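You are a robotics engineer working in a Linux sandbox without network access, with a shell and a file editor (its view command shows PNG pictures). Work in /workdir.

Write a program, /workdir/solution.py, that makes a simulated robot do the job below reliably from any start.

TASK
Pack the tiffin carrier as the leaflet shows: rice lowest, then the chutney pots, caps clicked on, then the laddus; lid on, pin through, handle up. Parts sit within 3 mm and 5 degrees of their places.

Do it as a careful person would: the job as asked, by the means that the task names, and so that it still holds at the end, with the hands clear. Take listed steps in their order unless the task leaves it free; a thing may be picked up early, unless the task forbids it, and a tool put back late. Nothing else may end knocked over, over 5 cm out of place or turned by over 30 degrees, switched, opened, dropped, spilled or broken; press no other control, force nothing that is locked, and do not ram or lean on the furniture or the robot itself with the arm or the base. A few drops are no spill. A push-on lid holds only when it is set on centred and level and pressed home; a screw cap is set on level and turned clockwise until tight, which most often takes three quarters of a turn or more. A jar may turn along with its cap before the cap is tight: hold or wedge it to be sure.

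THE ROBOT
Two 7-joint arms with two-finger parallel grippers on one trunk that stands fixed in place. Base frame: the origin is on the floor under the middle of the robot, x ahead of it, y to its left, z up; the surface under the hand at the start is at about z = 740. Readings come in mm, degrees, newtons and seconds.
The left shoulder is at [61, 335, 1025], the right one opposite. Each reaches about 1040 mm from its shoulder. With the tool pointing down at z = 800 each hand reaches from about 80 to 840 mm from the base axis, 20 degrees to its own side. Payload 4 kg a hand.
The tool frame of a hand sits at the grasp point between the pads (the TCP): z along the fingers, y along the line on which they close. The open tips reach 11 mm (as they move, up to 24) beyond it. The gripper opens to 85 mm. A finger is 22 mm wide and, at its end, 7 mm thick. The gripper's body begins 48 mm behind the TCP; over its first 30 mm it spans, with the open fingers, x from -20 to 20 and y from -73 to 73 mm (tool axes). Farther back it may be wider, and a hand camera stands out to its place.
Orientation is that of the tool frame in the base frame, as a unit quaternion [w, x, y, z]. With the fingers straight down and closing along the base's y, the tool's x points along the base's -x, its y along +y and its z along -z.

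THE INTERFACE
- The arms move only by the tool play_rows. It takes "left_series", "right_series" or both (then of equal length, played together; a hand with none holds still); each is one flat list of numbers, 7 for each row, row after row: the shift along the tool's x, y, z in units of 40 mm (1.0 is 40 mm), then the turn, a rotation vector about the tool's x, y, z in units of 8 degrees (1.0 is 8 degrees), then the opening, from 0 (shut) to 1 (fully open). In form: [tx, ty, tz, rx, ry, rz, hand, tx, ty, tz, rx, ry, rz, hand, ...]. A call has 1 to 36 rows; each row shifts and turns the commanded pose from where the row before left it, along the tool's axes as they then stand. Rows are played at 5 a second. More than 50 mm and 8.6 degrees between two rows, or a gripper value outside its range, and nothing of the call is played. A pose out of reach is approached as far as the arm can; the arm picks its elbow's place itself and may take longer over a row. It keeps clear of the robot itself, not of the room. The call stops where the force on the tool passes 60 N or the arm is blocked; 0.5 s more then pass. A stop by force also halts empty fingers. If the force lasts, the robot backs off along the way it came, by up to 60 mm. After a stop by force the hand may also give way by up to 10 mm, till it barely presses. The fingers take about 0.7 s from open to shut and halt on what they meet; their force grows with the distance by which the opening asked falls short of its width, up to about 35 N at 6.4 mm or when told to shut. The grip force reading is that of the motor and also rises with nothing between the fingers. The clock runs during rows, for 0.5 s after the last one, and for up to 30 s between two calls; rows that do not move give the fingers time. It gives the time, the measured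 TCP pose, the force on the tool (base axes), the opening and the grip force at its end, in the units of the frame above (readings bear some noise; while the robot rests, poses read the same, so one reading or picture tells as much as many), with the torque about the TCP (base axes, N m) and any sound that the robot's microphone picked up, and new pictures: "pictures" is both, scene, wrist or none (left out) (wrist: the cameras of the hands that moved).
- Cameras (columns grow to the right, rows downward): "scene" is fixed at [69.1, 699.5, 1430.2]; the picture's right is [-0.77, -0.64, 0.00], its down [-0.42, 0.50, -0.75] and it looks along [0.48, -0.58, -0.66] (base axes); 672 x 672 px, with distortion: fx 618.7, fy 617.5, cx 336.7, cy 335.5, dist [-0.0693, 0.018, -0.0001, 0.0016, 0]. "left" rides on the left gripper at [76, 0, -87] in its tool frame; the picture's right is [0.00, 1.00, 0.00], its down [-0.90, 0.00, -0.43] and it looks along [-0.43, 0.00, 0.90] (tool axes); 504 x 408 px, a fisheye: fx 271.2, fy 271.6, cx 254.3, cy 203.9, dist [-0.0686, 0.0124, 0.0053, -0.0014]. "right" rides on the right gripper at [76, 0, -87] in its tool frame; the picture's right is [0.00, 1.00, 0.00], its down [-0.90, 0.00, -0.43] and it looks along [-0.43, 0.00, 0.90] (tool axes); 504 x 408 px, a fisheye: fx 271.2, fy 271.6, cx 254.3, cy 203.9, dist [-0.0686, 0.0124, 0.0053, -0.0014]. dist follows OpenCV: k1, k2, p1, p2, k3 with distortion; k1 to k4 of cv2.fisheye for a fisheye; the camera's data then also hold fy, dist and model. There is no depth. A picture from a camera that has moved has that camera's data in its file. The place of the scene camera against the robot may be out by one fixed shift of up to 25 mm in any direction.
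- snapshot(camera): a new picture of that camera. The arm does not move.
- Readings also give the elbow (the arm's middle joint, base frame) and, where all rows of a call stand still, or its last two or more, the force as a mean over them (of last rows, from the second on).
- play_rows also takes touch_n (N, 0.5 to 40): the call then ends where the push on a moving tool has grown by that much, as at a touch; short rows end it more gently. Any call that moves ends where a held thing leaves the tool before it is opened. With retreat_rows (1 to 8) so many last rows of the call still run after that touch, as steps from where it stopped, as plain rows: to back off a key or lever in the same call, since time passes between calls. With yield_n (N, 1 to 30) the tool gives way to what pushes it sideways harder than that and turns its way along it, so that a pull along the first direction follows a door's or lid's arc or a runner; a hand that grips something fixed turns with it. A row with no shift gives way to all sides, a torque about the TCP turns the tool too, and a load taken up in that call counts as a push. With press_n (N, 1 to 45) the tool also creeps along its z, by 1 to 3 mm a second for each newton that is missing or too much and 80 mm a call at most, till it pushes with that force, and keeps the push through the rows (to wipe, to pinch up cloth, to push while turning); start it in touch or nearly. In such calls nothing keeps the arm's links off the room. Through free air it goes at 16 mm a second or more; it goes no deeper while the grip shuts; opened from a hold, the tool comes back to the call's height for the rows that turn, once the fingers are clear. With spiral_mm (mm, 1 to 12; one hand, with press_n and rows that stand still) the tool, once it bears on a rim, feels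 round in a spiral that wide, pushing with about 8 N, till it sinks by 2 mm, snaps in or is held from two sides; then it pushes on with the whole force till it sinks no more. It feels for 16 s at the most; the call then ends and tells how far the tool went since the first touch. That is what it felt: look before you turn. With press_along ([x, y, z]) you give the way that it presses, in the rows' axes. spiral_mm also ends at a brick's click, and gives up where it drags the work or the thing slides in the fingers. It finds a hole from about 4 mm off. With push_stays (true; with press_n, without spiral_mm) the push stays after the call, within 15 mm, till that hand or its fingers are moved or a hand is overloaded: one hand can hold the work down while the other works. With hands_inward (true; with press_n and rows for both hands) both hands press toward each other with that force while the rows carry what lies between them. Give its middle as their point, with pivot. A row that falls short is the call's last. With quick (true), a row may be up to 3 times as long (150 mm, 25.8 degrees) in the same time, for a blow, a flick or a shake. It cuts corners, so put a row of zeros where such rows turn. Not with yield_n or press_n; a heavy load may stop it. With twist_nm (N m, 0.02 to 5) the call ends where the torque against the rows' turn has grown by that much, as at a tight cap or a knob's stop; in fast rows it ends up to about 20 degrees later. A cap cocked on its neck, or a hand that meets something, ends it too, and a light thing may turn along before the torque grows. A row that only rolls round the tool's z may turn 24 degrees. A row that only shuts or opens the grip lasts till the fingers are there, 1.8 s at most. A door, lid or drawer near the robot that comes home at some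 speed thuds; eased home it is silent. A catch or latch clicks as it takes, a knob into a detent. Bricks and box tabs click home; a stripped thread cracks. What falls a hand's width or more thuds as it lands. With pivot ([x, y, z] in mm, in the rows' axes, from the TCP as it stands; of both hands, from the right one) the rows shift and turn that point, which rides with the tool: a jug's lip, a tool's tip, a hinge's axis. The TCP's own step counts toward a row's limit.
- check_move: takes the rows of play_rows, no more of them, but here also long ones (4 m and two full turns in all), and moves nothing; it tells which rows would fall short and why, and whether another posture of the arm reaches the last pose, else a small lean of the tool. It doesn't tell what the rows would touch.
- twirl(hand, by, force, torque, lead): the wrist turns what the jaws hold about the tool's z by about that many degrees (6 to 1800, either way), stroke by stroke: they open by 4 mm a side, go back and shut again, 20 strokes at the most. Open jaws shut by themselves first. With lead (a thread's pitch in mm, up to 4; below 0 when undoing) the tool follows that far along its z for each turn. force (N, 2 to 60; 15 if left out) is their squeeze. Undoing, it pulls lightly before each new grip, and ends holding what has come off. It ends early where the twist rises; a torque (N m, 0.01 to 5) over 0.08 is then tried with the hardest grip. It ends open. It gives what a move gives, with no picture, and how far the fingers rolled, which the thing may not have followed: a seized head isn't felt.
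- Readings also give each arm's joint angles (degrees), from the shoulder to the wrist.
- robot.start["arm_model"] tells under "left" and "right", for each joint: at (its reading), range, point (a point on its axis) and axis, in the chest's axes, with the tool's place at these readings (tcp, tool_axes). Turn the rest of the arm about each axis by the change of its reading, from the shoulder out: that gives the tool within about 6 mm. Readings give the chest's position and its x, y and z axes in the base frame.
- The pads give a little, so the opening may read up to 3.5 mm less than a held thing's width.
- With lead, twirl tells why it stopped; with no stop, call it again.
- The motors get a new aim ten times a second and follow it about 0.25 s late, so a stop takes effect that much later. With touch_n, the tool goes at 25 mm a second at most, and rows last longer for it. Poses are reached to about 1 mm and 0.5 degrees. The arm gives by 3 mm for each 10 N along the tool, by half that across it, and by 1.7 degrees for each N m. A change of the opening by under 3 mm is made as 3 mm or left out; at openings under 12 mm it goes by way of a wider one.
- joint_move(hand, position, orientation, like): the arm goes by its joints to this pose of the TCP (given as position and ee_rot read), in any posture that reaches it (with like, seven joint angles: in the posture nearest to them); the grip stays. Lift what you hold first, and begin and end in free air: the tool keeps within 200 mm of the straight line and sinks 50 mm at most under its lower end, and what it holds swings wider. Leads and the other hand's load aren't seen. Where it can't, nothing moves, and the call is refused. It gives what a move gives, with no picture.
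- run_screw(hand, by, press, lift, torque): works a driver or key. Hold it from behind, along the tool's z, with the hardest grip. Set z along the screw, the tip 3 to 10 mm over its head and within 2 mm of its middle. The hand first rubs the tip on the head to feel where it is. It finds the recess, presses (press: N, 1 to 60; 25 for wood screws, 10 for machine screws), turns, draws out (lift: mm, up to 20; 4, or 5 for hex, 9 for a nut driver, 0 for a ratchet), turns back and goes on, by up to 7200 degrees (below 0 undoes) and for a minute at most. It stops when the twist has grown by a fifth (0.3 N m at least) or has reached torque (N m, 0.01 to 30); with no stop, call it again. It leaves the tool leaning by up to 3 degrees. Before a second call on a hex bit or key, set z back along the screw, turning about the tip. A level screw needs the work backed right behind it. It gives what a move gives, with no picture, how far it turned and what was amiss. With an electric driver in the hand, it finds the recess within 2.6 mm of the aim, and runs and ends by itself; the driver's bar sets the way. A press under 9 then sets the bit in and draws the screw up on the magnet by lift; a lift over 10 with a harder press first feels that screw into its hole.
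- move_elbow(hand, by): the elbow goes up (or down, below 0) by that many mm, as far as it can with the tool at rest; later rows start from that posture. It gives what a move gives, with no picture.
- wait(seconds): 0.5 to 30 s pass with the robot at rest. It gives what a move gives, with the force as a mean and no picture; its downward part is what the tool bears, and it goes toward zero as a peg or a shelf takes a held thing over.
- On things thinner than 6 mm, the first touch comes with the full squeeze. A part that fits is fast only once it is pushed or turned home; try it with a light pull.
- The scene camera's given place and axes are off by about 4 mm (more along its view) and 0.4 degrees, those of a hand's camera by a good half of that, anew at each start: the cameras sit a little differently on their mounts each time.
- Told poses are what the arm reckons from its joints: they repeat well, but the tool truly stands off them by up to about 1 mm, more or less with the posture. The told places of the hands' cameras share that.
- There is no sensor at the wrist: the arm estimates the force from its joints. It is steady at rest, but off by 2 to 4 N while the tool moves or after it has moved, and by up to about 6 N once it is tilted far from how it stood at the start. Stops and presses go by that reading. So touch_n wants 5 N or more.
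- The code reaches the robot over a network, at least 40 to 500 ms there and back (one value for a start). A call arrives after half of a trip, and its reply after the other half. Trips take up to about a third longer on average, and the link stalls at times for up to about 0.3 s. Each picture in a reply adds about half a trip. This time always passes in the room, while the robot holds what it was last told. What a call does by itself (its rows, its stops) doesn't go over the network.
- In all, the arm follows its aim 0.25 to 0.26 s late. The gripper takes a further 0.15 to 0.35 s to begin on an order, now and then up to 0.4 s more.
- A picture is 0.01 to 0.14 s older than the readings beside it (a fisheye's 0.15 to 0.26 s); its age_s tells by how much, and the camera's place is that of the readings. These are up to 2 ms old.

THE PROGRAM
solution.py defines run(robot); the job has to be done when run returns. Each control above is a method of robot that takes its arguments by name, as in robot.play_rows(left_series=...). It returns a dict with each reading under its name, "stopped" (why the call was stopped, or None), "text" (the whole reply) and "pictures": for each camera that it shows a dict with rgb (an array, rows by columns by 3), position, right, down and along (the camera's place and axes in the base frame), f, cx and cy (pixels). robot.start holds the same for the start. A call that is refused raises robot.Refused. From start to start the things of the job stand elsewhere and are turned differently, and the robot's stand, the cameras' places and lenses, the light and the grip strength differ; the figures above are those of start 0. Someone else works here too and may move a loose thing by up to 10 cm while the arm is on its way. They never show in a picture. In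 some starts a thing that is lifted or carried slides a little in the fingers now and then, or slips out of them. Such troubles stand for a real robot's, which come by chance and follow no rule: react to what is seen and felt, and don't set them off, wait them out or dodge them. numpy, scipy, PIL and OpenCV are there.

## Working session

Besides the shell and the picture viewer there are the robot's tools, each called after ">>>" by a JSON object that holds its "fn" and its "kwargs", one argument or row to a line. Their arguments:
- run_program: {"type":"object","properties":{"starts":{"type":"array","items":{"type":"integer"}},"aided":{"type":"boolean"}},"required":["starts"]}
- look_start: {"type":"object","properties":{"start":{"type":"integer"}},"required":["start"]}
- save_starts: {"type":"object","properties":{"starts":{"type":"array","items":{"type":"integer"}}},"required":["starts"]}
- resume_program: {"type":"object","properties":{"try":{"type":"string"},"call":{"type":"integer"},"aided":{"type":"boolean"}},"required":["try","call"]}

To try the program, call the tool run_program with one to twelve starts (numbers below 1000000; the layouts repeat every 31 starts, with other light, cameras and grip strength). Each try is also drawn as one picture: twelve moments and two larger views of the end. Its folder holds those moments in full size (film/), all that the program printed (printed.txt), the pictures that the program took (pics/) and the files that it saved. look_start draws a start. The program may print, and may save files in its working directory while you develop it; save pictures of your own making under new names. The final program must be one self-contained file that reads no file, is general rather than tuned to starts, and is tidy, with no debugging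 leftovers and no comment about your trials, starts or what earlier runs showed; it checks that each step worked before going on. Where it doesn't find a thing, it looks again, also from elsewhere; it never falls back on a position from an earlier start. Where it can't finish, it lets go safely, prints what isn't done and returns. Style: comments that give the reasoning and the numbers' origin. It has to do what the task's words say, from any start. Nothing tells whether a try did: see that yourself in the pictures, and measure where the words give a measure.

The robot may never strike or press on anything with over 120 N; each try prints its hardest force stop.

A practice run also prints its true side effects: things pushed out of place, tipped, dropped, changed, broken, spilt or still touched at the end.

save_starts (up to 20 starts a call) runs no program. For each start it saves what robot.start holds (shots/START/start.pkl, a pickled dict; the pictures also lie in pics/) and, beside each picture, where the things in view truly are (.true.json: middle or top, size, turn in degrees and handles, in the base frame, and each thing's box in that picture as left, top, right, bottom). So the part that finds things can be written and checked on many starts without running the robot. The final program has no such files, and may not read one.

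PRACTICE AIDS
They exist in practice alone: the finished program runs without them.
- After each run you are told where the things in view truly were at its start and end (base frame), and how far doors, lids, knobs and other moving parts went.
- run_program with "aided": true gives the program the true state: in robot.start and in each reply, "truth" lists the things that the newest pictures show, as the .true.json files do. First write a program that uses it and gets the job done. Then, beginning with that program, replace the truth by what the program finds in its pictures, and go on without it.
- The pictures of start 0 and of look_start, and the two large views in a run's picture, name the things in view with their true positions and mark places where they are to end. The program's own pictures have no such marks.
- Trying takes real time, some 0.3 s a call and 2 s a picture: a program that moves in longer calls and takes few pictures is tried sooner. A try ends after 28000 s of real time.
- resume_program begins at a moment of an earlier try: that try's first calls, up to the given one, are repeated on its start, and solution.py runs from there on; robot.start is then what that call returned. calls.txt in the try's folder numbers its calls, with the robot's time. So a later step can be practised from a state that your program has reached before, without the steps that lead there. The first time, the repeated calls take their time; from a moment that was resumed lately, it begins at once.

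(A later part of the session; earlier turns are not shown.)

```bash
cd /workdir/dev; cat s4.py
```

```text
# ------------------------------------------------------------------ things
# All sizes were measured on the things, in pictures and by the fingers' opening.

FLOOR, PITCH = 2.6, 50.0   # the lowest tier's foot stands this high, each next one by PITCH higher
TIER_FLOOR = 6.4           # a tier's floor over its foot
CAP_SEAT = 22.0            # a clicked cap's foot over its pot's
FRAME_TOP, HOLE_Z, HINGE_Z, UPRIGHT_X = 207.0, 188.5, 200.5, 73.0
HANDLE_REACH, FOLDED, RAISED = 99.7, -10.0, 90.0
PIN_TIP, PIN_HEAD, PIN_SLOPE = 195.5, 8.3, 1.55  # tip from the head's middle, head's radius, slope as it lies


def handle_line(degrees, raised):
    """Points of the handle's arch in frame axes, the handle raised from level by an angle."""
    x, y, _ = polar(1, np.asarray(degrees, float)).T
    return np.outer(79 * x, X) + np.outer(HANDLE_REACH * y ** 0.71, turn(X, raised) @ Y) + HINGE_Z * Z


def handle_outline(raised):
    wire = np.concatenate([np.arange(1, 10, 1.5), np.arange(11, 68, 3)])
    return np.vstack([rod(handle_line(wire, raised), 1.9), rod(handle_line(180 - wire, raised), 1.9),
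                      rod(handle_line(np.arange(74, 107, 4), raised), 5.5)])


def hoop(radius, x, count, **shape):
    """A ring about the x axis."""
    return ring(radius, x, count, **shape)[:, (2, 0, 1, 5, 3, 4, 6, 7)]


def pin_outline():
    """The pin's origin is the middle of its head, its x towards the tip."""
    return np.vstack([rod(np.outer(np.linspace(-10, 10, 10), X), PIN_HEAD),
                      rod(np.outer(np.linspace(18, PIN_TIP - 4, 36), X), 2.4),
                      *(hoop(PIN_HEAD - 0.5, x, 24) for x in (-12.5, 12.5))])


# `colour` fills the outline; `border` is the colour whose border the outline follows (None: any edge).
Kind = namedtuple("Kind", "count radius height outline colour border")
KINDS = {
    "frame": Kind(1, 71, 8, ring(71.7, 7.5, 96), None, None),
    "rice tier": Kind(1, 69, 55, ring(69.5, 54, 96), "rice", None),
    "lid": Kind(1, 69, 30, ring(69.6, 6.5, 96), None, None),
    "tier": Kind(2, 69, 55, ring(69.5, 54, 96), None, None),
    "laddu": Kind(4, 20.5, 40, ring(0, 22.3, 48, rounding=19.3), "orange", "orange"),
    "cap": Kind(3, 26.5, 11, ring(27, 11, 48, wall=10), "blue", "blue"),
    "red pot": Kind(1, 23, 30, ring(22.5, 29, 48), "red", "red"),
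    "green pot": Kind(1, 23, 30, ring(22.5, 29, 48), "green", "green"),
    "white pot": Kind(1, 23, 30, ring(22.5, 29, 48), "grey", None),
    "pin": Kind(1, PIN_HEAD, PIN_HEAD, pin_outline(), "red", None),
}
GLOBE = np.vstack([polar(np.sqrt(1 - z * z), range(0, 360, 10), z) for z in np.arange(-0.95, 1, 0.1)])  # even in area
SURE = 0.25  # mean edge strength: a true outline has 0.4 to 0.65, a chance one under 0.2


class Thing:
    """A loose thing; its pose is that of the middle of its foot."""

    sure, is_round = SURE, True

    def __init__(self, name, pose):
        self.name, self.kind, self.pose = name, KINDS[name], pose
        self.shape = name.split()[-1]
        self.outline, self.strength = self.kind.outline, 0.0

    @property
    def is_big(self):
        return self.kind.radius > 50

    def at(self, p, yaw):
        """Its pose as it rests at a place on the table."""
        return standing(p, yaw)

    def fit(self, views, freedoms):
        """Moves the thing to where the views show it. Returns whether they do."""
        pose, self.strength = fit_outline(self.outline, self.kind.border, self.pose, views, freedoms)
        if self.strength > self.sure:
            self.pose = pose
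        return self.strength > self.sure

    def refit(self, views, by):
        return self.fit(views, shifts(by, X, Y))

    def stays(self, views):
        """Whether the views show it within 3 mm of where it was."""
        p = self.pose.p
        return self.refit(views, 4) and apart(p, self.pose.p) < 3

    def still_there(self, view):
        """Whether a poor view, as one in the hand's shade, shows the thing where it is thought to be."""
        strength = fit_outline(self.outline, self.kind.border, self.pose, [view], shifts(3, X, Y))[1]
        return strength > 0.6 * self.sure or not self.in_view(view)

    def recheck(self, view):
        """Finds the thing where it has been put. Pots and laddus that are further off have to be packed anew."""
        return self.refit([view], 7) or self.shape not in ("pot", "laddu") and self.refit([view], 22)

    def in_view(self, view, share=0.3):
        return view.sample(view.shown, contour(self.outline, self.pose, view.camera.p)[0]).mean() > share

    def locate(self, views):
        """Finds the whole pose from a rough place."""
        return self.refit(views, 8)

    def posts(self):
        steps = {"laddu": ((27, 20.5), (35, 16), (40, 9)), "lid": ((13, 69), (30, 14))}
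        return placed(self.pose, np.array([(0, 0, *step) for step in
                                           steps.get(self.name, [(self.kind.height, self.kind.radius)])]))

    def underside(self):
        """Balls, in the thing's own axes, that stand for it while it is carried."""
        return np.array([(*p, 0) for p in polar(self.kind.radius, np.arange(0, 360, 10))])

    def hull(self):
        """Points that enclose it."""
        foot = self.underside()[:, :3] * 1.05
        return self.pose.out(np.vstack([foot, foot + self.kind.height * Z]))

    def best_of(self, poses, views):
        self.pose = max(poses, key=lambda pose: evidence(self.outline, None, pose, views, grain=2)[0][0])


class Fallen(Thing):
    """A small thing that is tipped, or that lies in the frame.

    Its pose is that of its middle; its top is tilted towards the yaw.
    """

    sure, is_round = 0.2, False  # steel on its side mirrors the table, and gives only 0.25
    # Radius, the middle's height over the foot, and the tilts at which it comes to rest on the table.
    SHAPES = {"pot": (22.5, 15, (0, 90, 180)), "cap": (26.5, 5.5, (0, 90, 180)), "laddu": (19.3, 22.3, (0, 71, 104, 135))}

    def __init__(self, name, p, yaw=0.0, tilt=0.0):
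        super().__init__(name, Pose(p, turn(Z, yaw) @ turn(Y, tilt)))
        self.tilt, (radius, self.half, self.rests) = tilt, self.SHAPES[self.shape]
        cos, sin, _ = polar(1, tilt)
        if self.shape == "laddu":
            self.middle = max(self.half * cos + 12.4 * sin, radius)  # its height, on the cup's foot or on its side
            self.outline = np.vstack([ring(0, 0, 24, rounding=19.8), hoop(0, 0, 24, rounding=19.8)])
            self.body = 1.1 * radius * GLOBE[::3]
        else:
            self.middle, end = self.half * abs(cos) + radius * sin, self.half - 0.5
            rims = np.vstack([ring(radius, end, 48), ring(radius - 0.5, -end, 48)])
            # Of a pot, the arcs on top show best; of a cap, the border of its blue.
            sides = rod(np.outer(np.linspace(-0.8, 0.8, int(0.7 * self.half)) * self.half, Z), radius)
            self.outline = np.vstack([
                rims[rims[:, 2] * cos > end / 2] if abs(cos) > 0.5 else rims[:0],
                ring(radius, end, 48, wall=2 * end) if self.shape == "cap" else rims[rims[:, 0] * sin < -0.4 * radius],
                sides if sin > 0.5 else sides[:0]])
            self.body = rims[::2, :3]
        self.kind = self.kind._replace(radius=np.linalg.norm(self.body, axis=1).max(),
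                                       border="blue" if self.shape == "cap" else None)

    @property
    def yaw(self):
        return heading(self.pose.R[:, 1]) - 90

    @property
    def on_table(self):
        return self.pose.p[2] - self.middle < TABLE + 6

    def at(self, p, yaw):
        return Pose(at_height(p, TABLE + self.middle), turn(Z, yaw) @ turn(Y, self.tilt))

    def refit(self, views, by):
        """It was found from several sides, which one view can't better. In a tier that may not show it at all."""
        return all(self.still_there(view) for view in views)

    def in_view(self, view, share=0.3):
        return self.on_table and super().in_view(view, share)

    def posts(self):
        return np.array([(*self.pose.p + self.middle * Z, self.kind.radius)])

    def underside(self):
        """It may lie against a wall, which it can then be lifted along."""
        return np.column_stack([0.85 * self.body, np.zeros(len(self.body))])

    def hull(self):
        return self.pose.out(1.1 * self.body)

    def tint(self, views, colour, z):
        """How much of a colour the views show at a level across its axis."""
        return np.mean([v.sample(v.shares[colour], self.pose.out(polar(12, range(0, 360, 30), z))) for v in views] or 0)

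    def credit(self, views):
        """A measure of how well the views show its top to be where its pose has it."""
        sides = {v: unit(self.pose.into(v.camera.p)) for v in views}
        if self.shape == "laddu":  # the ball is orange above its middle, the cup white below it
            points = self.pose.out(18 * GLOBE)
            return sum((GLOBE @ side - 0.3).clip(0) * v.sample(v.shown, points)
                       @ ((v.sample(v.tones, points)[:, 1] < -0.5) == (GLOBE[:, 2] > 0)) for v, side in sides.items())
        if self.shape == "pot" and 60 < self.tilt < 120:  # its foot mirrors the table
            return sum(-end * self.tint([v for v in views if end * sides[v][2] > 0.2], "table", end * self.half)
                       for end in (-1, 1))
        # In a pot's top and in a cap's foot, a floor's far edge shows 9 mm in. Its
        # strength is over 0.12 and 0.38; from the other end it is under 0.05 and 0.18.
        end, doubt, radius = (-1, 0.28, 25) if self.shape == "cap" else (1, 0.08, 21)
        floor, found = ring(radius, end * (self.half - 9.3), 48), np.zeros(2)
        for v in (v for v in views if end * sides[v][2] > 0.2):
            total, count = evidence(floor[floor[:, :3] @ unit(flat(sides[v])) < -0.6 * radius], None, self.pose,
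                                    [v], np.array(shifts(0.5 * end, *np.outer(range(-2, 4), self.pose.R[:, 2]))))
            found += total.max(), count
        return (found[0] - doubt * found[1]) / max(found[1], 1)

    def settled(self, yaw, tilt):
        """The thing at this place with its top tilted so; as it rests on the table, if it nearly does."""
        thing = Fallen(self.name, self.pose.p, yaw, min(self.rests, key=lambda rest: abs(rest - tilt)))
        if thing.on_table and abs(thing.tilt - tilt) < 18:
            thing.pose = thing.at(self.pose.p, yaw)
        else:
            thing = Fallen(self.name, self.pose.p, yaw, tilt)
        thing.strength = self.strength
        return thing


def examine(name, spots, views):
    """A small thing, however it lies, that the views show resting on one of the spots; or None."""
    is_ball, rough = name == "laddu", []
    moves = np.hstack([spots - spots.mean(0), 0 * spots])

    def strengths(thing, *moves, **options):
        total, count = evidence(thing.outline, thing.kind.border, thing.pose, views, *moves, **options, hidden_too=True)
        return total / count

    ways = [(yaw, tilt) for tilt, step in ((0, 360), (22, 45), (45, 30), (68, 24), (90, 15)) for yaw in range(0, 360, step)]
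    for way in ways[:1] if is_ball else ways:
        thing = Fallen(name, spots.mean(0), *way)
        thing.pose.p += thing.middle * Z
        found = strengths(thing, moves, grain=2)
        thing.pose.p += moves[found.argmax(), :3]
        rough.append((found.max(), thing))
    things = [thing for _, thing in sorted(rough, key=lambda r: -r[0])[:6]
              if thing.fit(views, shifts(5, X, Y, Z) + turns(12, X, Y) * (not is_ball))]
    best = max(things, key=strengths, default=None)
    if best is None or strengths(best) < best.sure:
        return None
    if is_ball and np.mean([v.sample(v.shares["orange"] * v.shown, best.pose.out(18 * GLOBE)) for v in views]) < 0.05:
        return None  # a small circle is found by chance too; of a laddu, at least a seventh shows orange
    tops = np.outer((1, -1), best.pose.R[:, 2])
    ways = product(range(0, 360, 10), best.rests) if is_ball else [(heading(top), angle_between(top, Z)) for top in tops]
    thing = max((best.settled(*way) for way in ways), key=lambda t: t.credit(views))
    if thing.tilt or not thing.on_table:
        return thing
    upright = Thing(name, standing(at_height(thing.pose.p, TABLE)))
    return upright if thing.tint(views, upright.kind.colour, 5) > 0.4 and upright.refit(views, 4) else None


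class Frame(Thing):
    """The carrier's frame with what is stacked in it: up to three tiers, then the lid."""

    sure = 0.22  # of an upright's rounded edges only the outer side shows
    is_round = False

    def __init__(self, name, pose, stacked=0, raised=FOLDED):
        super().__init__(name, pose)
        self.stack(stacked, raised)

    def stack(self, stacked, raised=FOLDED):
        self.stacked, self.raised = stacked, raised
        top = KINDS[("frame", "tier", "tier", "tier", "lid")[stacked]]
        foot = FLOOR + PITCH * (stacked - 1) if stacked else 0
        self.rim, self.top = top.outline + np.eye(8)[2] * foot, foot + top.height
        heights = np.linspace(max(self.top, 100), FRAME_TOP - 5, 8)
        sides = [edge(np.outer(heights, Z) + (x * UPRIGHT_X, y * 9.7, 0), np.tile(s * Z, (8, 1)), 1.6)
                 for x, y, s in product((-1, 1), repeat=3)]
        # A tier may stand 2 mm off the middle, so only the frame's own parts tell its pose.
        self.outline = np.vstack([handle_outline(raised), *sides, self.rim[:0 if stacked else None]])

    def refit(self, views, by):
        return self.fit(views, shifts(by, X, Y) + turns(0.8 * by, Z))

    def locate(self, views):
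        middle = fit_outline(self.rim, None, self.pose, views, shifts(8, X, Y))[0].p
        self.best_of([standing(middle, yaw) for yaw in range(0, 360, 3)], views)
        return self.refit(views, 4)

    def shows_rim(self, view):
        """Whether its uppermost rim is where it should be, which shows even where a load hides the uprights."""
        return fit_outline(self.rim, None, self.pose, [view], shifts(4, X, Y))[1] > 0.28

    def holds(self, thing, place, view):
        """Where, in frame axes, a view from above shows a thing that is to stand near the place; or None."""
        thing.pose = self.pose @ standing(place, 180)
        if not (thing.in_view(view, 0.6) and thing.recheck(view)):
            return None
        if thing.shape == "lid" and view.sample(view.shares["orange"], thing.pose.out(polar(40, range(360)))).mean() > 0.2:
            return None  # the open tier's rim is like the lid's, but the laddus show in it
        # Shade and mirror images at the tier's wall shift the outlines by up to 1 mm along the radius.
        scale = {"pot": 0.97, "cap": 0.98, "laddu": 1.015}.get(thing.shape, 1)
        return self.pose.into(thing.pose.p) * (scale, scale, 1)

    def spots_inside(self):
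        """Where a small thing may rest in the top tier: on its floor, or on what is packed in it."""
        floor = FLOOR + PITCH * (self.stacked - 1) + TIER_FLOOR
        spots = np.vstack([level_grid((-56, -56), (56, 56), 4, floor + z).reshape(-1, 3) for z in range(0, 33, 8)])
        return self.pose.out(spots[np.linalg.norm(flat(spots), axis=1) < 58])

    def find_handle(self, view):
        angles = np.arange(FOLDED, RAISED + 10)
        strengths = [evidence(handle_outline(a), None, self.pose, [view], grain=1)[0][0] for a in angles]
        self.stack(self.stacked, angles[np.argmax(strengths)])

    def tipping(self, view):
        """The degrees by which the full carrier is tipped away from a camera on its +x side, going by its seams."""
        seams = np.vstack([rod(polar(69, np.arange(-75, 76, 5), z), 1.5) for z in np.arange(4) * PITCH + 6.6])
        x, y, _ = self.pose.R.T
        about_far_edge = (*np.cross(np.radians(9) * y, 71 * x), *9 * y)
        pose, _ = fit_outline(seams, None, self.pose, [view], shifts(3, y) + [about_far_edge])
        return -turn_vector(pose.R @ self.pose.R.T) @ y

    def posts(self):
        """The top tier is an open ring, so the fingers may go into it."""
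        arch = handle_line(np.arange(1, 180, 2.5), self.raised)
        thick = np.where(np.abs(arch[:, :1]) < 28, 5.5, 2)
        rows = [np.hstack([arch + thick * Z, thick]),
                [(x * UPRIGHT_X, y, FRAME_TOP, 1.6) for x in (-1, 1) for y in np.linspace(-9.5, 9.5, 7)],
                [(*point, 1.2) for point in polar(68, np.arange(0, 360, 3), self.rim[0, 2] + 1)]]
        if self.stacked == 4:
            rows.append([(0, 0, self.top, 14), (0, 0, self.top - 18, 62)])
        return placed(self.pose, np.vstack(rows))


class Pin(Thing):
    """The locking pin, which may lie flat or with one end up on something."""

    is_round = False

    @staticmethod
    def lying(p, yaw, slope=PIN_SLOPE, z=PIN_HEAD):
        return Pose(at_height(p, TABLE + z), turn(Z, yaw) @ turn(Y, slope))

    def at(self, p, yaw):
        return self.lying(p, yaw)

    @property
    def is_flat(self):
        return np.all(self.pose.out([0 * X, PIN_TIP * X])[:, 2] - TABLE < (PIN_HEAD + 3, 7))

    def refit(self, views, by):
        return self.fit(views, shifts(by, X, Y) + turns(0.5 * by, Z))

    def recheck(self, view):
        """In the frame the shaft's edges don't tell how far in it is; the end of the head's red top does."""
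        top = self.pose.out(level_grid((-24, -3), (8, 3), 0.25, PIN_HEAD - 1.5))  # it hangs 1.5 mm low in the holes
        red = view.sample(view.shares["red"], top).mean(1)
        end = np.argmax(red > red.max() / 2) * 0.25 - 24 - 1.5  # the head's dark edge takes 1.5 mm
        self.pose = self.pose.moved((end + 12.5) * self.pose.R[:, 0])
        return red.max() > 0.3 and self.still_there(view)

    def locate(self, views):
        self.best_of([self.lying(self.pose.p, yaw, s, 14) for yaw in range(0, 360, 2) for s in (3, -4)], views)
        for size in (8, 3):
            freedoms = shifts(size, X, Y, Z) + turns(size / 2, Z, self.pose.R[:, 1])
            self.pose = fit_outline(self.outline, None, self.pose, views, freedoms)[0]
        if self.is_flat:
            self.pose = self.lying(self.pose.p, self.pose.yaw)
        return self.refit(views, 3)

    def posts(self):
        line = self.pose.out(np.outer(np.arange(-6, PIN_TIP, 6), X))
        thick = np.where(np.arange(len(line))[:, None] < 3, PIN_HEAD + 1, 3)
        return np.hstack([line + thick * Z, thick])

    def underside(self):
        return np.array([(x, 0, 0, PIN_HEAD if x < 12 else 2.5) for x in np.arange(-6, PIN_TIP, 6)])


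class TableMap:
    """The table seen from above, put together from several views."""

    STEP = 3.0

    def __init__(self, views):
        self.views, self.levels = views, {}
        self.grid = level_grid((0, -1150), (1200, 900), self.STEP, TABLE)
        self.bare = self.level(0)["table"]
        self.on_table = np.zeros(self.bare.shape, np.uint8)
        cells = cv2.findNonZero(cv2.erode(np.uint8(self.bare > 0.5), self.disc(9)))
        if cells is None:
            raise Trouble("the table is not to be seen")
        cv2.fillConvexPoly(self.on_table, cv2.convexHull(cells), 1)

    def level(self, z):
        """For each colour, how surely each spot at a height has it. Slanting views count less."""
        z = 8 * round(z / 8)
        if z not in self.levels:
            points, total, weights = self.grid + z * Z, 0, 1e-3
            for v in self.views:
                pixels = v.project(points)
                weight = values(v.shown, pixels) * np.float32(unit(v.camera.p - points)[..., 2] - 0.45).clip(0)
                total, weights = total + weight * [values(v.shares[c], pixels) for c in COLOURS], weights + weight
            self.levels[z] = dict(zip(COLOURS, total / weights))
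        return self.levels[z]

    def forget_pictures(self):
        """Frees some 300 MB once all is found."""
        for view in self.views:
            view.edge_maps.clear()
        self.views, self.levels = [], {}

    def cells(self, points):
        """The map's index of each point."""
        steps = np.round((points[..., :2] - self.grid[0, 0, :2]) / self.STEP).astype(int)
        return tuple(np.clip(steps[..., i], 0, self.bare.shape[i] - 1) for i in (0, 1))

    def disc(self, outer, inner=-1.0):
        cells = int(outer / self.STEP)
        far = self.STEP * np.hypot(*np.mgrid[-cells:cells + 1, -cells:cells + 1])
        return np.uint8((far <= outer) & (far > inner))

    def mean(self, image, outer, inner=-1.0):
        kernel = self.disc(outer, inner)
        return cv2.filter2D(image, -1, kernel / kernel.sum())

    def spots(self, kind, z):
        """Places where a patch of the kind's size and colour lies at a height within bare table, best first."""
        share = self.level(z)
        inside = share[kind.colour] if kind.colour else 1 - share["table"]
        around = 1 - inside if kind is KINDS["pin"] else share["table"]
        match = self.mean(inside, 0.85 * kind.radius) * self.mean(around, kind.radius + 12, kind.radius + 3) ** 2
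        peaks = (match * self.on_table > 0.12) & (match == cv2.dilate(match, self.disc(kind.radius + 6)))
        return [(self.grid[peaks][i], match[peaks][i]) for i in np.argsort(-match[peaks])[:kind.count + 6]]

    def patch(self, image, least_width):
        """The cells of the largest patch on the table that is at least this wide, or None."""
        mask = cv2.morphologyEx(np.uint8(image * self.on_table > 0.6), cv2.MORPH_OPEN, np.ones([least_width // 3] * 2))
        count, labels, stats, _ = cv2.connectedComponentsWithStats(mask)
        return np.float32(self.grid[labels == 1 + stats[1:, 4].argmax()][:, :2]) if count > 1 else None

    def rest_posts(self, things):
        """The pin's rest: a board of 140 x 40 x 8 with notched blocks, 24 high, at its ends."""
        wood = sum(self.level(8)[colour] for colour in ("wood", "orange", "red"))
        for thing in things:
            if thing.shape != "pin":
                wood[np.linalg.norm(self.grid - thing.pose.p, axis=2) < thing.kind.radius + 8] = 0
        cells = self.patch(cv2.morphologyEx(wood, cv2.MORPH_CLOSE, self.disc(9)), 21)  # the pin may lie across it
        if cells is None:
            return np.zeros((0, 4))
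        middle, sides, angle = cv2.minAreaRect(cells)
        rest = standing((*middle, TABLE), angle + 90 * (sides[1] > sides[0]))
        return placed(rest, np.array([(x, y, 25 if abs(x) > 50 else 8, 7) for x in range(-64, 65, 8) for y in (-14, 0, 14)]))

    def leaflet_posts(self):
        """The leaflet: from its foot, the long side towards the robot, it rises at 61 degrees to 270 mm."""
        cells = self.patch(self.bare < 0.25, 45)
        if cells is None:
            return np.zeros((0, 4))
        corners = cv2.approxPolyDP(cv2.convexHull(cells), 6, True)[:, 0]
        a, b = min(zip(corners, np.roll(corners, 1, 0)),
                   key=lambda side: np.linalg.norm(side[0] + side[1]) / 2 - min(apart(*side), 350))
        leaflet = standing((*a, TABLE), heading(a - b) + 90)
        behind, along = ((cells - a) @ leaflet.R[:2, :2]).T
        foot = along[behind < 40]
        return placed(leaflet, np.array([(x, y, min(1.8 * x + 8, 275), 9) for x in range(6, 170, 12)
                                         for y in np.linspace(foot.min(), foot.max(), 36)]))


def find_things(table, wanted, known, stacked, raised):
    """The wanted things (names with their counts) that the map's views show, the known ones among them."""
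    found = list(known)
    for name, kind in KINDS.items():
        make, z = Thing, kind.outline[0, 2]
        if name == "frame":
            make = partial(Frame, stacked=stacked, raised=raised)
            z = make(name, standing(Z)).rim[0, 2]
        elif name == "pin":
            make, z = Pin, 16
        candidates = []
        for p, match in table.spots(kind, z) if wanted[name] > sum(t.name == name for t in known) else ():
            thing = make(name, standing(p))
            # The pin alone may lie over another thing, but its head can't be the red pot.
            if all(apart(p, other.pose.p) > other.kind.radius + thing.kind.radius - 10 for other in found) \
                    and thing.locate(table.views):
                candidates.append((thing.strength * match ** 0.5, thing))
        for _, thing in sorted(candidates, key=lambda c: -c[0]):
            same = [other for other in found if other.name == name]
            if len(same) < wanted[name] and all(apart(thing.pose.p, o.pose.p) > 30 for o in same):
                found.append(thing)
    return found
```

```bash
cd /workdir/dev; cat s5.py
```

```text
# ---------------------------------------------------------------- planning

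Step = namedtuple("Step", "name place")                      # the place of the thing's foot, in frame axes
Hold = namedtuple("Hold", "tool opening width release")      # the tool's pose in the thing's axes; openings
Fitting = namedtuple("Fitting", "hold place entry")          # a way into the frame: from place + entry to place
Stand = namedtuple("Stand", "arm thing hold pose slant")     # a thing's pose at which an arm can take or leave it

POT_SLOTS = {"green pot": 90, "red pot": 210, "white pot": 330}  # as in the leaflet's view from above
STEPS = [Step("rice tier", FLOOR * Z), Step("tier", (FLOOR + PITCH) * Z),
         *(Step(name, polar(36.5, slot, FLOOR + PITCH + TIER_FLOOR)) for name, slot in POT_SLOTS.items()),
         *(Step("cap", polar(36.5, slot, FLOOR + PITCH + TIER_FLOOR + CAP_SEAT)) for slot in POT_SLOTS.values()),
         Step("tier", (FLOOR + 2 * PITCH) * Z),
         *(Step("laddu", polar(40, slot, FLOOR + 2 * PITCH + TIER_FLOOR)) for slot in (45, 135, 225, 315)),
         Step("lid", (FLOOR + 3 * PITCH) * Z), Step("pin", np.array([91.5, 0, HOLE_Z]))]

# The point that the pads close on, how far it lies behind their tips, the
# opening on the way in, the thing's width there, and the opening to let go.
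GRIPS = {"tier": ((0, 67.3, 42), 13, 26, 3.5, 18), "lid": ((0, 0, 25), 8, 50, 27, 45),
         "pot": ((0, 0, 22), 7, 64, 46, 51), "cap": ((0, 0, 8), 3.6, 72, 52.5, 58),
         "laddu": ((0, 0, 20), 8, 60, 39, 46), "frame": ((UPRIGHT_X, -15, 188), 13, 24, 3, 20)}
PAD = 11.0  # half a pad's width
LOW = 6.0   # what could roll off the table if it fell is carried this high, where the way is clear


def make_hold(point, R, depth, opening, width, release, floor=1.2):
    """The hold is raised as far as it takes to keep the fingers above a floor."""
    tool = tips_at(point + depth * R[:, 2], R, width)
    lowest = tool.out(hand_balls(round(width))[:, :3])[:, 2].min()
    return Hold(tool.moved(max(floor - lowest, 0) * Z), opening, width, release)


def round_hold(name, lean, side=1):
    point, *sizes = GRIPS[name.split()[-1]]
    floor = 34 if name == "rice tier" else 1.2  # the rice comes up to 31 mm
    return make_hold(np.multiply(point, (1, side, 1)), pointing_down(0, lean), *sizes, floor)


def pin_hold(pin, along, yaw, lean, roll=0):
    """A hold on the head or, further along, on the shaft; the roll is about the pin."""
    pose, depth = pin.pose.moved(-TABLE * Z), 4 if pin.is_flat else 7  # a propped pin's height is 2 mm in doubt
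    sizes = (30, 16.6, 28) if along < 12 else (15, 4.6, 15)
    R = turn(Z, pose.yaw) @ turn(X, roll) @ pointing_down(yaw, lean)
    # A rolled hand only gets past the shaft's middle if its lower finger bears on the table.
    hold = make_hold(pose.out(along * X), R, depth, *sizes, floor=-1 if roll else 1.2)
    return hold._replace(tool=pose.inverse() @ hold.tool)


def stray_hold(thing, yaw, lean=0, aside=0, depth=8, slack=18):
    """A hold across a fallen thing's diameter or its ends, with the tips below its middle; or None."""
    pose, R = thing.pose.lifted_to(thing.middle), pointing_down(thing.yaw + yaw, lean)
    endwise = abs(R[:, 1] @ pose.R[:, 2]) * (thing.shape != "laddu")
    if not 0.25 < endwise < 0.97:  # within 14 degrees, the jaws turn it square to them
        width = 2 * thing.half if endwise > 0.5 else GRIPS[thing.shape][3]
        hold = make_hold(pose.p + aside * R[:, 0], R, depth, width + slack, width, width + slack)
        return hold._replace(tool=pose.inverse() @ hold.tool)


def table_holds(thing):
    """Holds for moving a thing about on the table, the surest first."""
    shape = thing.shape
    if isinstance(thing, Fallen):
        # It may lie anyhow in a tier, where there is little room, so a wide sample of holds is tried.
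        sample = np.random.default_rng().uniform((0, -35, -8, 4, 7), (360, 25, 8, 9, 18), (1000, 5))
        return filter(None, (stray_hold(thing, *way) for way in chain(product((0, 180, 90, 270), (0, -15)), sample)))
    if shape == "frame":
        # An upright's faces are pinched beside the handle's hinge.
        point, *sizes = GRIPS[shape]
        return [make_hold(np.add(np.multiply(point, (x, 1, 1)), 0.2 * lean * Y), turn(X, lean) @ pointing_down(yaw), *sizes)
                for lean in (0, 20) for x in (1, -1) for yaw in (90, 270)]
    if shape == "pin":
        # A pin that lies far off and across the arm can only be reached with a roll. The head is too thick for any,
        # and the shaft gets lower towards the tip; these limits leave the tips 2 mm past its middle.
        most = {0: 0, 36: 35, 75: 25, 120: 15}
        ways = [way for way in product(most, (0, 15, -15, 28, -28, 40, -40, -48), range(-35, 40, 5))
                if abs(way[2]) <= most[way[0]]]
        ways.sort(key=lambda way: way[0] / 3 + abs(way[1]) / 2 + 2 * abs(way[2]))
        return [pin_hold(thing, along, yaw, lean, roll) for along, lean, roll in ways for yaw in (0, 180)]
    return [round_hold(thing.name, lean, side) for lean in (0, -15, -25, 15, -35, 25, -42)
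            for side in ((1, -1) if shape == "tier" else (1,))]


def strokes(stand):
    """Pairs of tool poses between which the hand turns a fallen thing from one way of resting to the next.

    Near the table the hand can lean from -50 to 40 degrees. What lies upside
    down needs all of that; otherwise, after 60 degrees a thing falls the rest.
    """
    thing, p, across = stand.thing, stand.pose.p, stand.pose.R[:, 1]
    tilt, yaw = thing.tilt, heading(across) - 90
    while tilt:
        rest = min(rest for rest in thing.rests if rest >= tilt - 90)
        by = min(tilt - rest, 90 if thing.tilt == 180 else 60)
        before, after = (Fallen(thing.name, p, yaw, t).at(p, yaw) for t in (tilt, tilt - by))
        R = turn(across, by / 2) @ stand.pose.R @ stand.hold.tool.R
        # Leaning pads reach 16 mm below their middle, which is kept 17 mm from a face that is down.
        pads = before.out(max(17 - thing.half, 0) * (-Z if rest else Z))
        start = tips_at(pads + PAD * R[:, 2], R, stand.hold.width)
        yield start, after @ before.inverse() @ start
        tilt = rest


def fittings(step):
    """The ways to bring the step's thing to its place, the roomiest first.

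    They were found by testing the hand's shape against the frame, the tier
    and the neighbours; each leaves 3 mm or more. Fingers close along the
    tier's wall, and the wrist leans to the middle to miss the uprights.
    """
    shape, slot = step.name.split()[-1], heading(step.place)
    if shape == "pin":
        # The lean keeps the hand behind the head and off the upright.
        entry = (UPRIGHT_X + 14 + PIN_TIP - step.place[0]) * X
        return [Fitting(pin_hold(Pin("pin", Pin.lying(Z, 0)), -4, 0, 30), standing(step.place, 180), entry)]
    if shape == "tier":
        # Held on the side away from the handle, with the camera towards one upright or the other.
        ways = [(90 + side * (90 - yaw), lean, side) for side in (-1, 1)
                for yaw, lean in ((12, 0), (-8, -15), (-15, -25), (22, 15), (-28, -35), (25, 25))]
    elif shape == "lid":
        # Jaws that close along the line of the uprights centre it between them, where it has 2.5 mm a side.
        ways = [(yaw, lean, 1) for lean in (0, -15, -25, -35) for yaw in (270, 90, 225, 315, 45, 135, 0, 180)]
    elif shape == "laddu":
        skew = -8 * np.sign(step.place[0] * step.place[1])
        ways = [(slot + 180 + skew / 2, -20, 1), (slot + 180 + skew, -11, 1), (slot + skew, 11, 1)]
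    elif step.place[1] > 0:
        ways = [(slot, 6, 1), (slot + 180, -15, 1), (slot + 180, -25, 1)]
    else:
        ways = [(slot + 180, lean, 1) for lean in (-15, -10, -22)]
    return [Fitting(round_hold(step.name, lean, side), standing(step.place, yaw), (FRAME_TOP + 10 - step.place[2]) * Z)
            for yaw, lean, side in ways]


FITTINGS = [fittings(step) for step in STEPS]


def fitting_ease(arm, frame_pose, fitting):
    tool = fitting.place @ fitting.hold.tool
    return min(arm.ease(frame_pose @ tool), arm.ease(frame_pose @ tool.moved(fitting.entry)))


def handle_grasp(frame_pose, R, raised):
    """The pads hold the handle's 11 mm grip 9 mm behind their tips."""
    return frame_pose @ tips_at(handle_line([90], raised)[0] + 9 * R[:, 2], R, 11)


def handle_ways(arms, frame_pose):
    """Arms and tool axes (in frame axes) that can swing the handle up, the most upright first."""
    for (roll, lean), arm, yaw in product(((0, 0), (20, 0), (-20, 0), (0, 20), (0, -20)), arms, (0, 180)):
        R = turn(X, roll) @ pointing_down(yaw, lean)
        if all(arm.ease(handle_grasp(frame_pose, R, raised).moved(over * Z)) > 1
               for raised, over in ((FOLDED, 0), (FOLDED, 45), (40, 0), (RAISED, 20))):
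            yield arm, R


class Scene:
    """What stands on the table, and where the arms can take and leave things."""

    def __init__(self, table, things, arms, setbacks, touches):
        self.table, self.arms, self.fresh = table, arms, True
        self.setbacks = setbacks  # how often the present step has failed
        self.touches = touches    # tool poses at which the hand has met something unforeseen in that step
        self.frame = next(t for t in things if t.name == "frame")
        self.loose = [t for t in things if t is not self.frame]
        self.goal = None  # the frame's pose to be, while it has yet to be put there
        self.fixtures = [posts for posts in (table.rest_posts(things), table.leaflet_posts()) if len(posts)]
        self.odd = []     # places where something small lies that is not known yet
        self.inside = []  # the small things that are packed in the top tier
        self.give = 0     # how far the fingers may shove those, to get at a stray among them

    def obstacles(self, *but):
        inside = [t.posts() - (0, 0, self.give, self.give) for t in self.inside]
        return self.fixtures + inside + [t.posts() for t in (self.frame, *self.loose) if t not in but]

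    def mark_odd_spots(self):
        spots = self.table.spots(KINDS["white pot"]._replace(count=30, colour=None), 24)
        self.odd = [p for p, _ in spots if clearance(np.array([(*p, 0)]), self.obstacles()) > 10][:5]

    def spots_around(self, p, reach):
        """Where near a place a small thing may rest: on the table, or up on something low."""
        spots = np.vstack([level_grid(p - reach, p + reach, 4, TABLE + z).reshape(-1, 3) for z in (0, 8)])
        posts = np.vstack([t.posts() for t in (self.frame, *self.loose)])
        return spots[(cdist(spots[:, :2], posts[:, :2]) > posts[:, 3]).all(1)]

    def check_around(self, thing, view):
        """A neighbour that has left its place may now stand in the hand's way."""
        for other in () if self.fresh else self.loose:
            if other is not thing and apart(other.pose.p, thing.pose.p) < 170 + other.kind.radius \
                    and other.in_view(view, 0.6) and not other.refit([view], 4):
                inside = other.pose.out(other.outline[:, :3] * (0.7, 0.7, 1))
                if view.sample(view.shares["table"], inside).mean() > 0.2:
                    raise Trouble(f"the {other.name} has been moved")

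    def top(self, thing):
        """The TCP's height for carrying. The frame need only clear the tiers; rice hangs lower; the pin may droop."""
        return {"frame": TABLE + 272, "rice tier": CRUISE + 8, "pin": TABLE + 310}.get(thing.name, CRUISE)

    def least_room(self, thing):
        """The obstacles' shapes have some margin of their own."""
        return 0.5 if self.setbacks > 3 or isinstance(thing, Fallen) else 3

    def room(self, stand, obstacles):
        """The least gap on the way up from a stand. What the load starts on or beside doesn't count."""
        arm, thing, hold = stand[:3]
        load = placed(hold.tool.inverse(), thing.underside())
        least = 20
        if isinstance(thing, Fallen):  # the jaws must not close on a tier's wall as well
            between = [(0, y * hold.opening, tip_reach(hold.width), 1) for y in np.linspace(-0.5, 0.5, 30)]
            least = min(least, clearance(placed(stand.pose @ hold.tool, np.array(between)), obstacles))
        for n, pose in enumerate(arm.ascent(stand.pose @ hold.tool, stand.slant, self.top(thing))):
            least = min(least, clearance(arm.balls(pose, hold.opening), obstacles))
            if any(difference(pose, touch) < 13 for touch in self.touches):  # the poses lie 25 mm apart
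                return 0
            if n > 2:
                least = min(least, clearance(placed(pose, load), obstacles) + 2)
            if least < self.least_room(thing):
                break
        return least

    def bent_inward(self, stand, way):
        """A load's way up, bent away from the table's edge as far as there is room, since what falls may roll."""
        arm, thing, hold = stand[:3]
        depth, load = self.gaps([]), placed(hold.tool.inverse(), thing.underside())
        inward = flat(self.table.grid[depth >= min(200, depth.max())] - stand.pose.p)
        inward = inward[np.linalg.norm(inward, axis=1).argmin()]
        # The load stays clear of low neighbours from its third pose on, 35 mm up, and of tiers from its fifth.
        for share, swerve, first in product((1, 0.7, 0.4), (0, 35, -35), (3, 5)):
            bent = [arm.drawn_in(pose.moved(share * min(n / 6, 1) * turn(Z, swerve) @ inward))
                    for n, pose in enumerate(way[first + 1:], 1)]
            if all(arm.ease(pose) > -1 and clearance(np.vstack([arm.balls(pose, hold.opening), placed(pose, load)]),
                                                     self.obstacles(thing)) > 15 for pose in bent):
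                return way[:first + 1] + bent
        return way

    def best_stand(self, stands, enough=12):
        """The first of the stands with enough room, else the roomiest that will do, else None."""
        best, most = None, 0
        for stand in stands:
            for slant in (False, True)[:1 + (stand.hold.tool.R[2, 2] > -0.99)]:
                room = self.room(stand._replace(slant=slant), self.obstacles(stand.thing))
                if room > max(most, self.least_room(stand.thing)):
                    best, most = stand._replace(slant=slant), room + 1
                if room >= enough:
                    return best
        return best

    @staticmethod
    def stands(arm, thing, hold, pose, least=1):
        """The stands within reach for a thing at a pose, the easiest first. Round things may be taken from any side."""
        poses = [standing(pose.p, yaw) for yaw in range(0, 360, 12)] if thing.is_round else [pose]
        rated = [(arm.ease(pose @ hold.tool), n) for n, pose in enumerate(poses)]
        return [Stand(arm, thing, hold, poses[n], False) for ease, n in sorted(rated, reverse=True) if ease > least]

    def in_turn(self, ways):
        """After every second setback, the next of the ways comes first."""
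        first = self.setbacks // 2 % len(ways)
        return ways[first:] + ways[:first]

    def usable(self, number):
        return [(arm, fitting) for fitting in self.in_turn(FITTINGS[number]) for arm in self.arms
                if fitting_ease(arm, self.goal or self.frame.pose, fitting) > 0]

    def direct_way(self, number, places):
        """A stand at one of the places (thing, pose) and a fitting that go together, or None."""
        options = [(fitting, stand) for arm, fitting in self.usable(number)
                   for thing, pose in places for stand in self.stands(arm, thing, fitting.hold, pose)]
        stand = self.best_stand(stand for _, stand in options)
        return stand and (stand, next(f for f, s in options if s.hold is stand.hold))

    def gaps(self, obstacles):
        """For each cell of the table's map, its distance to the nearest obstacle or edge."""
        free = self.table.on_table.copy()
        for x, y, _, radius in chain(*obstacles):
            row, column = self.table.cells(np.array([x, y]))
            cv2.circle(free, (int(column), int(row)), int(radius / self.table.STEP), 0, -1)
        return cv2.distanceTransform(free, cv2.DIST_L2, 5) * self.table.STEP

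    def free_poses(self, thing, arms, kept=()):
        """Poses for the thing on free table, roomy ones in the arms' easy reach first."""
        # The hand needs 150 mm round the frame's middle.
        frame = np.array([(*pose.p, 150) for pose in (self.frame.pose, self.goal) if pose])
        gaps = self.gaps([*self.obstacles(thing), frame, [(*p, 30) for p in self.odd], *kept])
        points, rated = self.table.grid[::7, ::7][gaps[::7, ::7] > thing.kind.radius + 12], []
        inside = np.minimum(self.gaps([])[self.table.cells(points)], 130)  # from the edge, what falls could roll off
        stretch = np.max([np.abs(np.linalg.norm(flat(points - arm.shoulder), axis=1) - 500) for arm in arms], 0)
        liking = inside / 4 - stretch / 8 - np.linalg.norm(points - self.frame.pose.p, axis=1) / 100
        for yaw in (0,) if thing.is_round else range(0, 360, 30):
            balls = placed(thing.at(0 * Z, yaw), thing.underside())
            gap = (gaps[self.table.cells(points[:, None] + balls[:, :3])] - balls[:, 3]).min(1)
            rated += [(min(g, 50) + like, p, yaw) for like, p, g in zip(liking, points, gap) if g > 12]
        rated.sort(key=lambda r: -r[0])
        return (thing.at(p, yaw) for _, p, yaw in rated)

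    def free_stand(self, arm, thing, hold, kept=(), then=None):
        """Where the arm can leave a thing that it holds, fit for the step `then` or for turning it upright; or None."""
        lying = isinstance(thing, Fallen) and thing.tilt in thing.rests[1:]
        packers = [packer for packer, _ in self.usable(then)] if then is not None else []
        for pose in islice(self.free_poses(thing, [arm] + packers[:arm not in packers], kept), 1500):
            stand = self.best_stand(self.stands(arm, thing, hold, pose)[:5])
            if stand and (not lying or self.turning_stand(thing, pose, 5)) \
                    and (then is None or self.direct_way(then, [(thing, pose)])):
                return stand

    def any_stand(self, thing, eases=(1, -3)):
        """A stand to take the thing at all, if need be near the arm's true limits, which lie at an ease of -6."""
        for least in eases:
            stand = self.best_stand((stand for hold in table_holds(thing) for arm in self.in_turn(self.arms)
                                     for stand in self.stands(arm, thing, hold, thing.pose, least)), enough=8)
            if stand:
                return stand

    def is_clear(self, stand, poses, spare=0):
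        """Whether the stand's arm has reach and room at all of the tool poses."""
        arm, thing, hold = stand[:3]
        return all(arm.ease(pose) > spare for pose in poses) \
            and all(clearance(arm.balls(pose, hold.opening), self.obstacles(thing)) > 4 + 2 * spare for pose in poses)

    def turning_stand(self, thing, pose, spare=0):
        """A stand at which an arm can turn a fallen thing upright where it lies, or None."""
        if thing.tilt not in thing.rests[1:] or pose.p[2] > TABLE + thing.middle + 1:
            return None
        if thing.tilt == 180:
            poses, leans = [thing.at(pose.p, yaw) for yaw in range(0, 360, 15)], (-5,)
        else:
            poses, leans = [pose], (-5, -20, 10)
        holds = [stray_hold(thing, yaw, lean) for lean in leans for yaw in (0, 180)]
        for hold, arm, pose in product(holds, self.in_turn(self.arms), poses):
            stand, ends = Stand(arm, thing, hold, pose, False), []
            if arm.ease(pose @ hold.tool) > spare:
                ends = list(chain(*strokes(stand)))
            if ends and self.is_clear(stand, ends, spare) and self.is_clear(stand, arm.ascent(ends[-1])[1::3], -1) \
                    and self.best_stand([stand]):
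                return stand

    def low_way(self, take):
        """The nearest stand for turning a fallen thing upright that it can be taken to just off the table, or None."""
        arm, thing, hold = take[:3]
        load = placed(hold.tool.inverse(), thing.underside())
        for pose in sorted(self.free_poses(thing, [arm]), key=lambda pose: apart(pose.p, thing.pose.p))[:2000]:
            if arm.ease(pose @ hold.tool) > 1 and self.turning_stand(thing, pose, 5):
                path = arm.legs([(p @ hold.tool).moved(LOW * Z) for p in (take.pose, pose)], 15)
                leave = self.best_stand(self.stands(arm, thing, hold, pose))
                if leave and self.is_clear(take, path, -1) \
                        and all(clearance(placed(p, load), self.obstacles(thing)) > 0 for p in path):
                    return leave

    def way_aside(self, thing, kept=(), then=None):
        """Stands to take a thing and to leave it on free table, or None."""
        take = self.any_stand(thing)
        leave = take and self.free_stand(take.arm, thing, take.hold, kept, then)
        return leave and (take, leave)

    def suits(self, frame_pose, least):
        """Whether all steps can be done with the frame there, each by the arm on its things' side."""
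        for step, ways in zip(STEPS, FITTINGS):
            alike = [t.pose.p for t in self.loose if t.is_big == (KINDS[step.name].radius > 50)] or [frame_pose.p]
            arm = min(self.arms, key=lambda a: apart(a.shoulder, np.mean(alike, 0)))
            if not any(fitting_ease(arm, frame_pose, fitting) > least for fitting in ways):
                return False
        return any(handle_ways(self.arms, frame_pose))

    def in_the_way(self, p):
        return [t for t in self.loose if clearance(np.array([(*p, 71)]), [t.posts()]) < 12]

    def shuts_in(self, frame_pose, things):
        """Whether the filled frame at a pose would keep the hands from one of the things, as beside the leaflet."""
        alone = copy(self)
        alone.frame, alone.loose = Frame("frame", frame_pose, 3), []
        alone.fixtures = self.fixtures + [alone.frame.posts() + (0, 0, 6, 6)]
        return any(apart(t.pose.p, frame_pose.p) < 220 and not alone.any_stand(t, (2,)) for t in things)

    def frame_goal(self):
        """The pose for the frame that suits all steps and takes the least work."""
        stuck = [thing.posts() + (0, 0, 0, 6) for thing in self.loose if not self.any_stand(thing)]
        here, gaps = self.frame.pose, self.gaps(self.fixtures + stuck)
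        points = np.vstack([here.p, self.table.grid[::5, ::5][gaps[::5, ::5] > 78]])
        cost = np.linalg.norm(points - here.p, axis=1) / 100
        for thing in self.loose:
            posts = thing.posts()
            gap = (cdist(points[:, :2], posts[:, :2]) - posts[:, 3]).min(1) - 71
            # Things in the way must be moved first, and near ones are hard to take.
            cost += (gap < 12) * (6 if thing.is_big else 3) + np.clip((60 - gap) / 30, 0, 1.6)
        yaws = here.yaw + np.array(sorted(range(-180, 180, 10), key=abs))
        for p in points[np.argsort(cost)]:
            # No fitting for the slots nearest to the arm reaches further than 660 mm.
            if min(apart(p, arm.shoulder) for arm in self.arms) < 660:
                staying = [t for t in self.loose if t not in self.in_the_way(p)]
                for pose in islice((standing(p, yaw) for yaw in yaws if self.suits(standing(p, yaw), 4)), 0, None, 3):
                    if not self.shuts_in(pose, staying):
                        return pose
        raise Trouble("there is no place for the frame within reach")

    def frame_way(self, goal):
        """Stands to take the frame and leave it at the goal, or turned as near to that as one hold allows."""
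        takes = [self.best_stand(self.stands(arm, self.frame, hold, self.frame.pose))
                 for hold in table_holds(self.frame) for arm in self.arms]
        for short in sorted(range(-150, 180, 30), key=abs):
            for take in filter(None, takes):
                leave = self.best_stand(self.stands(take.arm, self.frame, take.hold, standing(goal.p, goal.yaw + short)))
                if leave:
                    return take, leave
        raise Trouble("the frame can't be reached")
```

```bash
cd /workdir; ls; ls tries | tail -12; d=$(ls -d tries/*052*1360* 2>/dev/null || ls -d */*052* ); echo $d
```

```text
dev
pics
runs
shots
solution.py
start0
v
runs/052_start1360 runs/052_start1392 runs/052_start1424 runs/052_start1452 runs/052_start1487 runs/052_start1498ls: cannot access 'tries': No such file or directory
```

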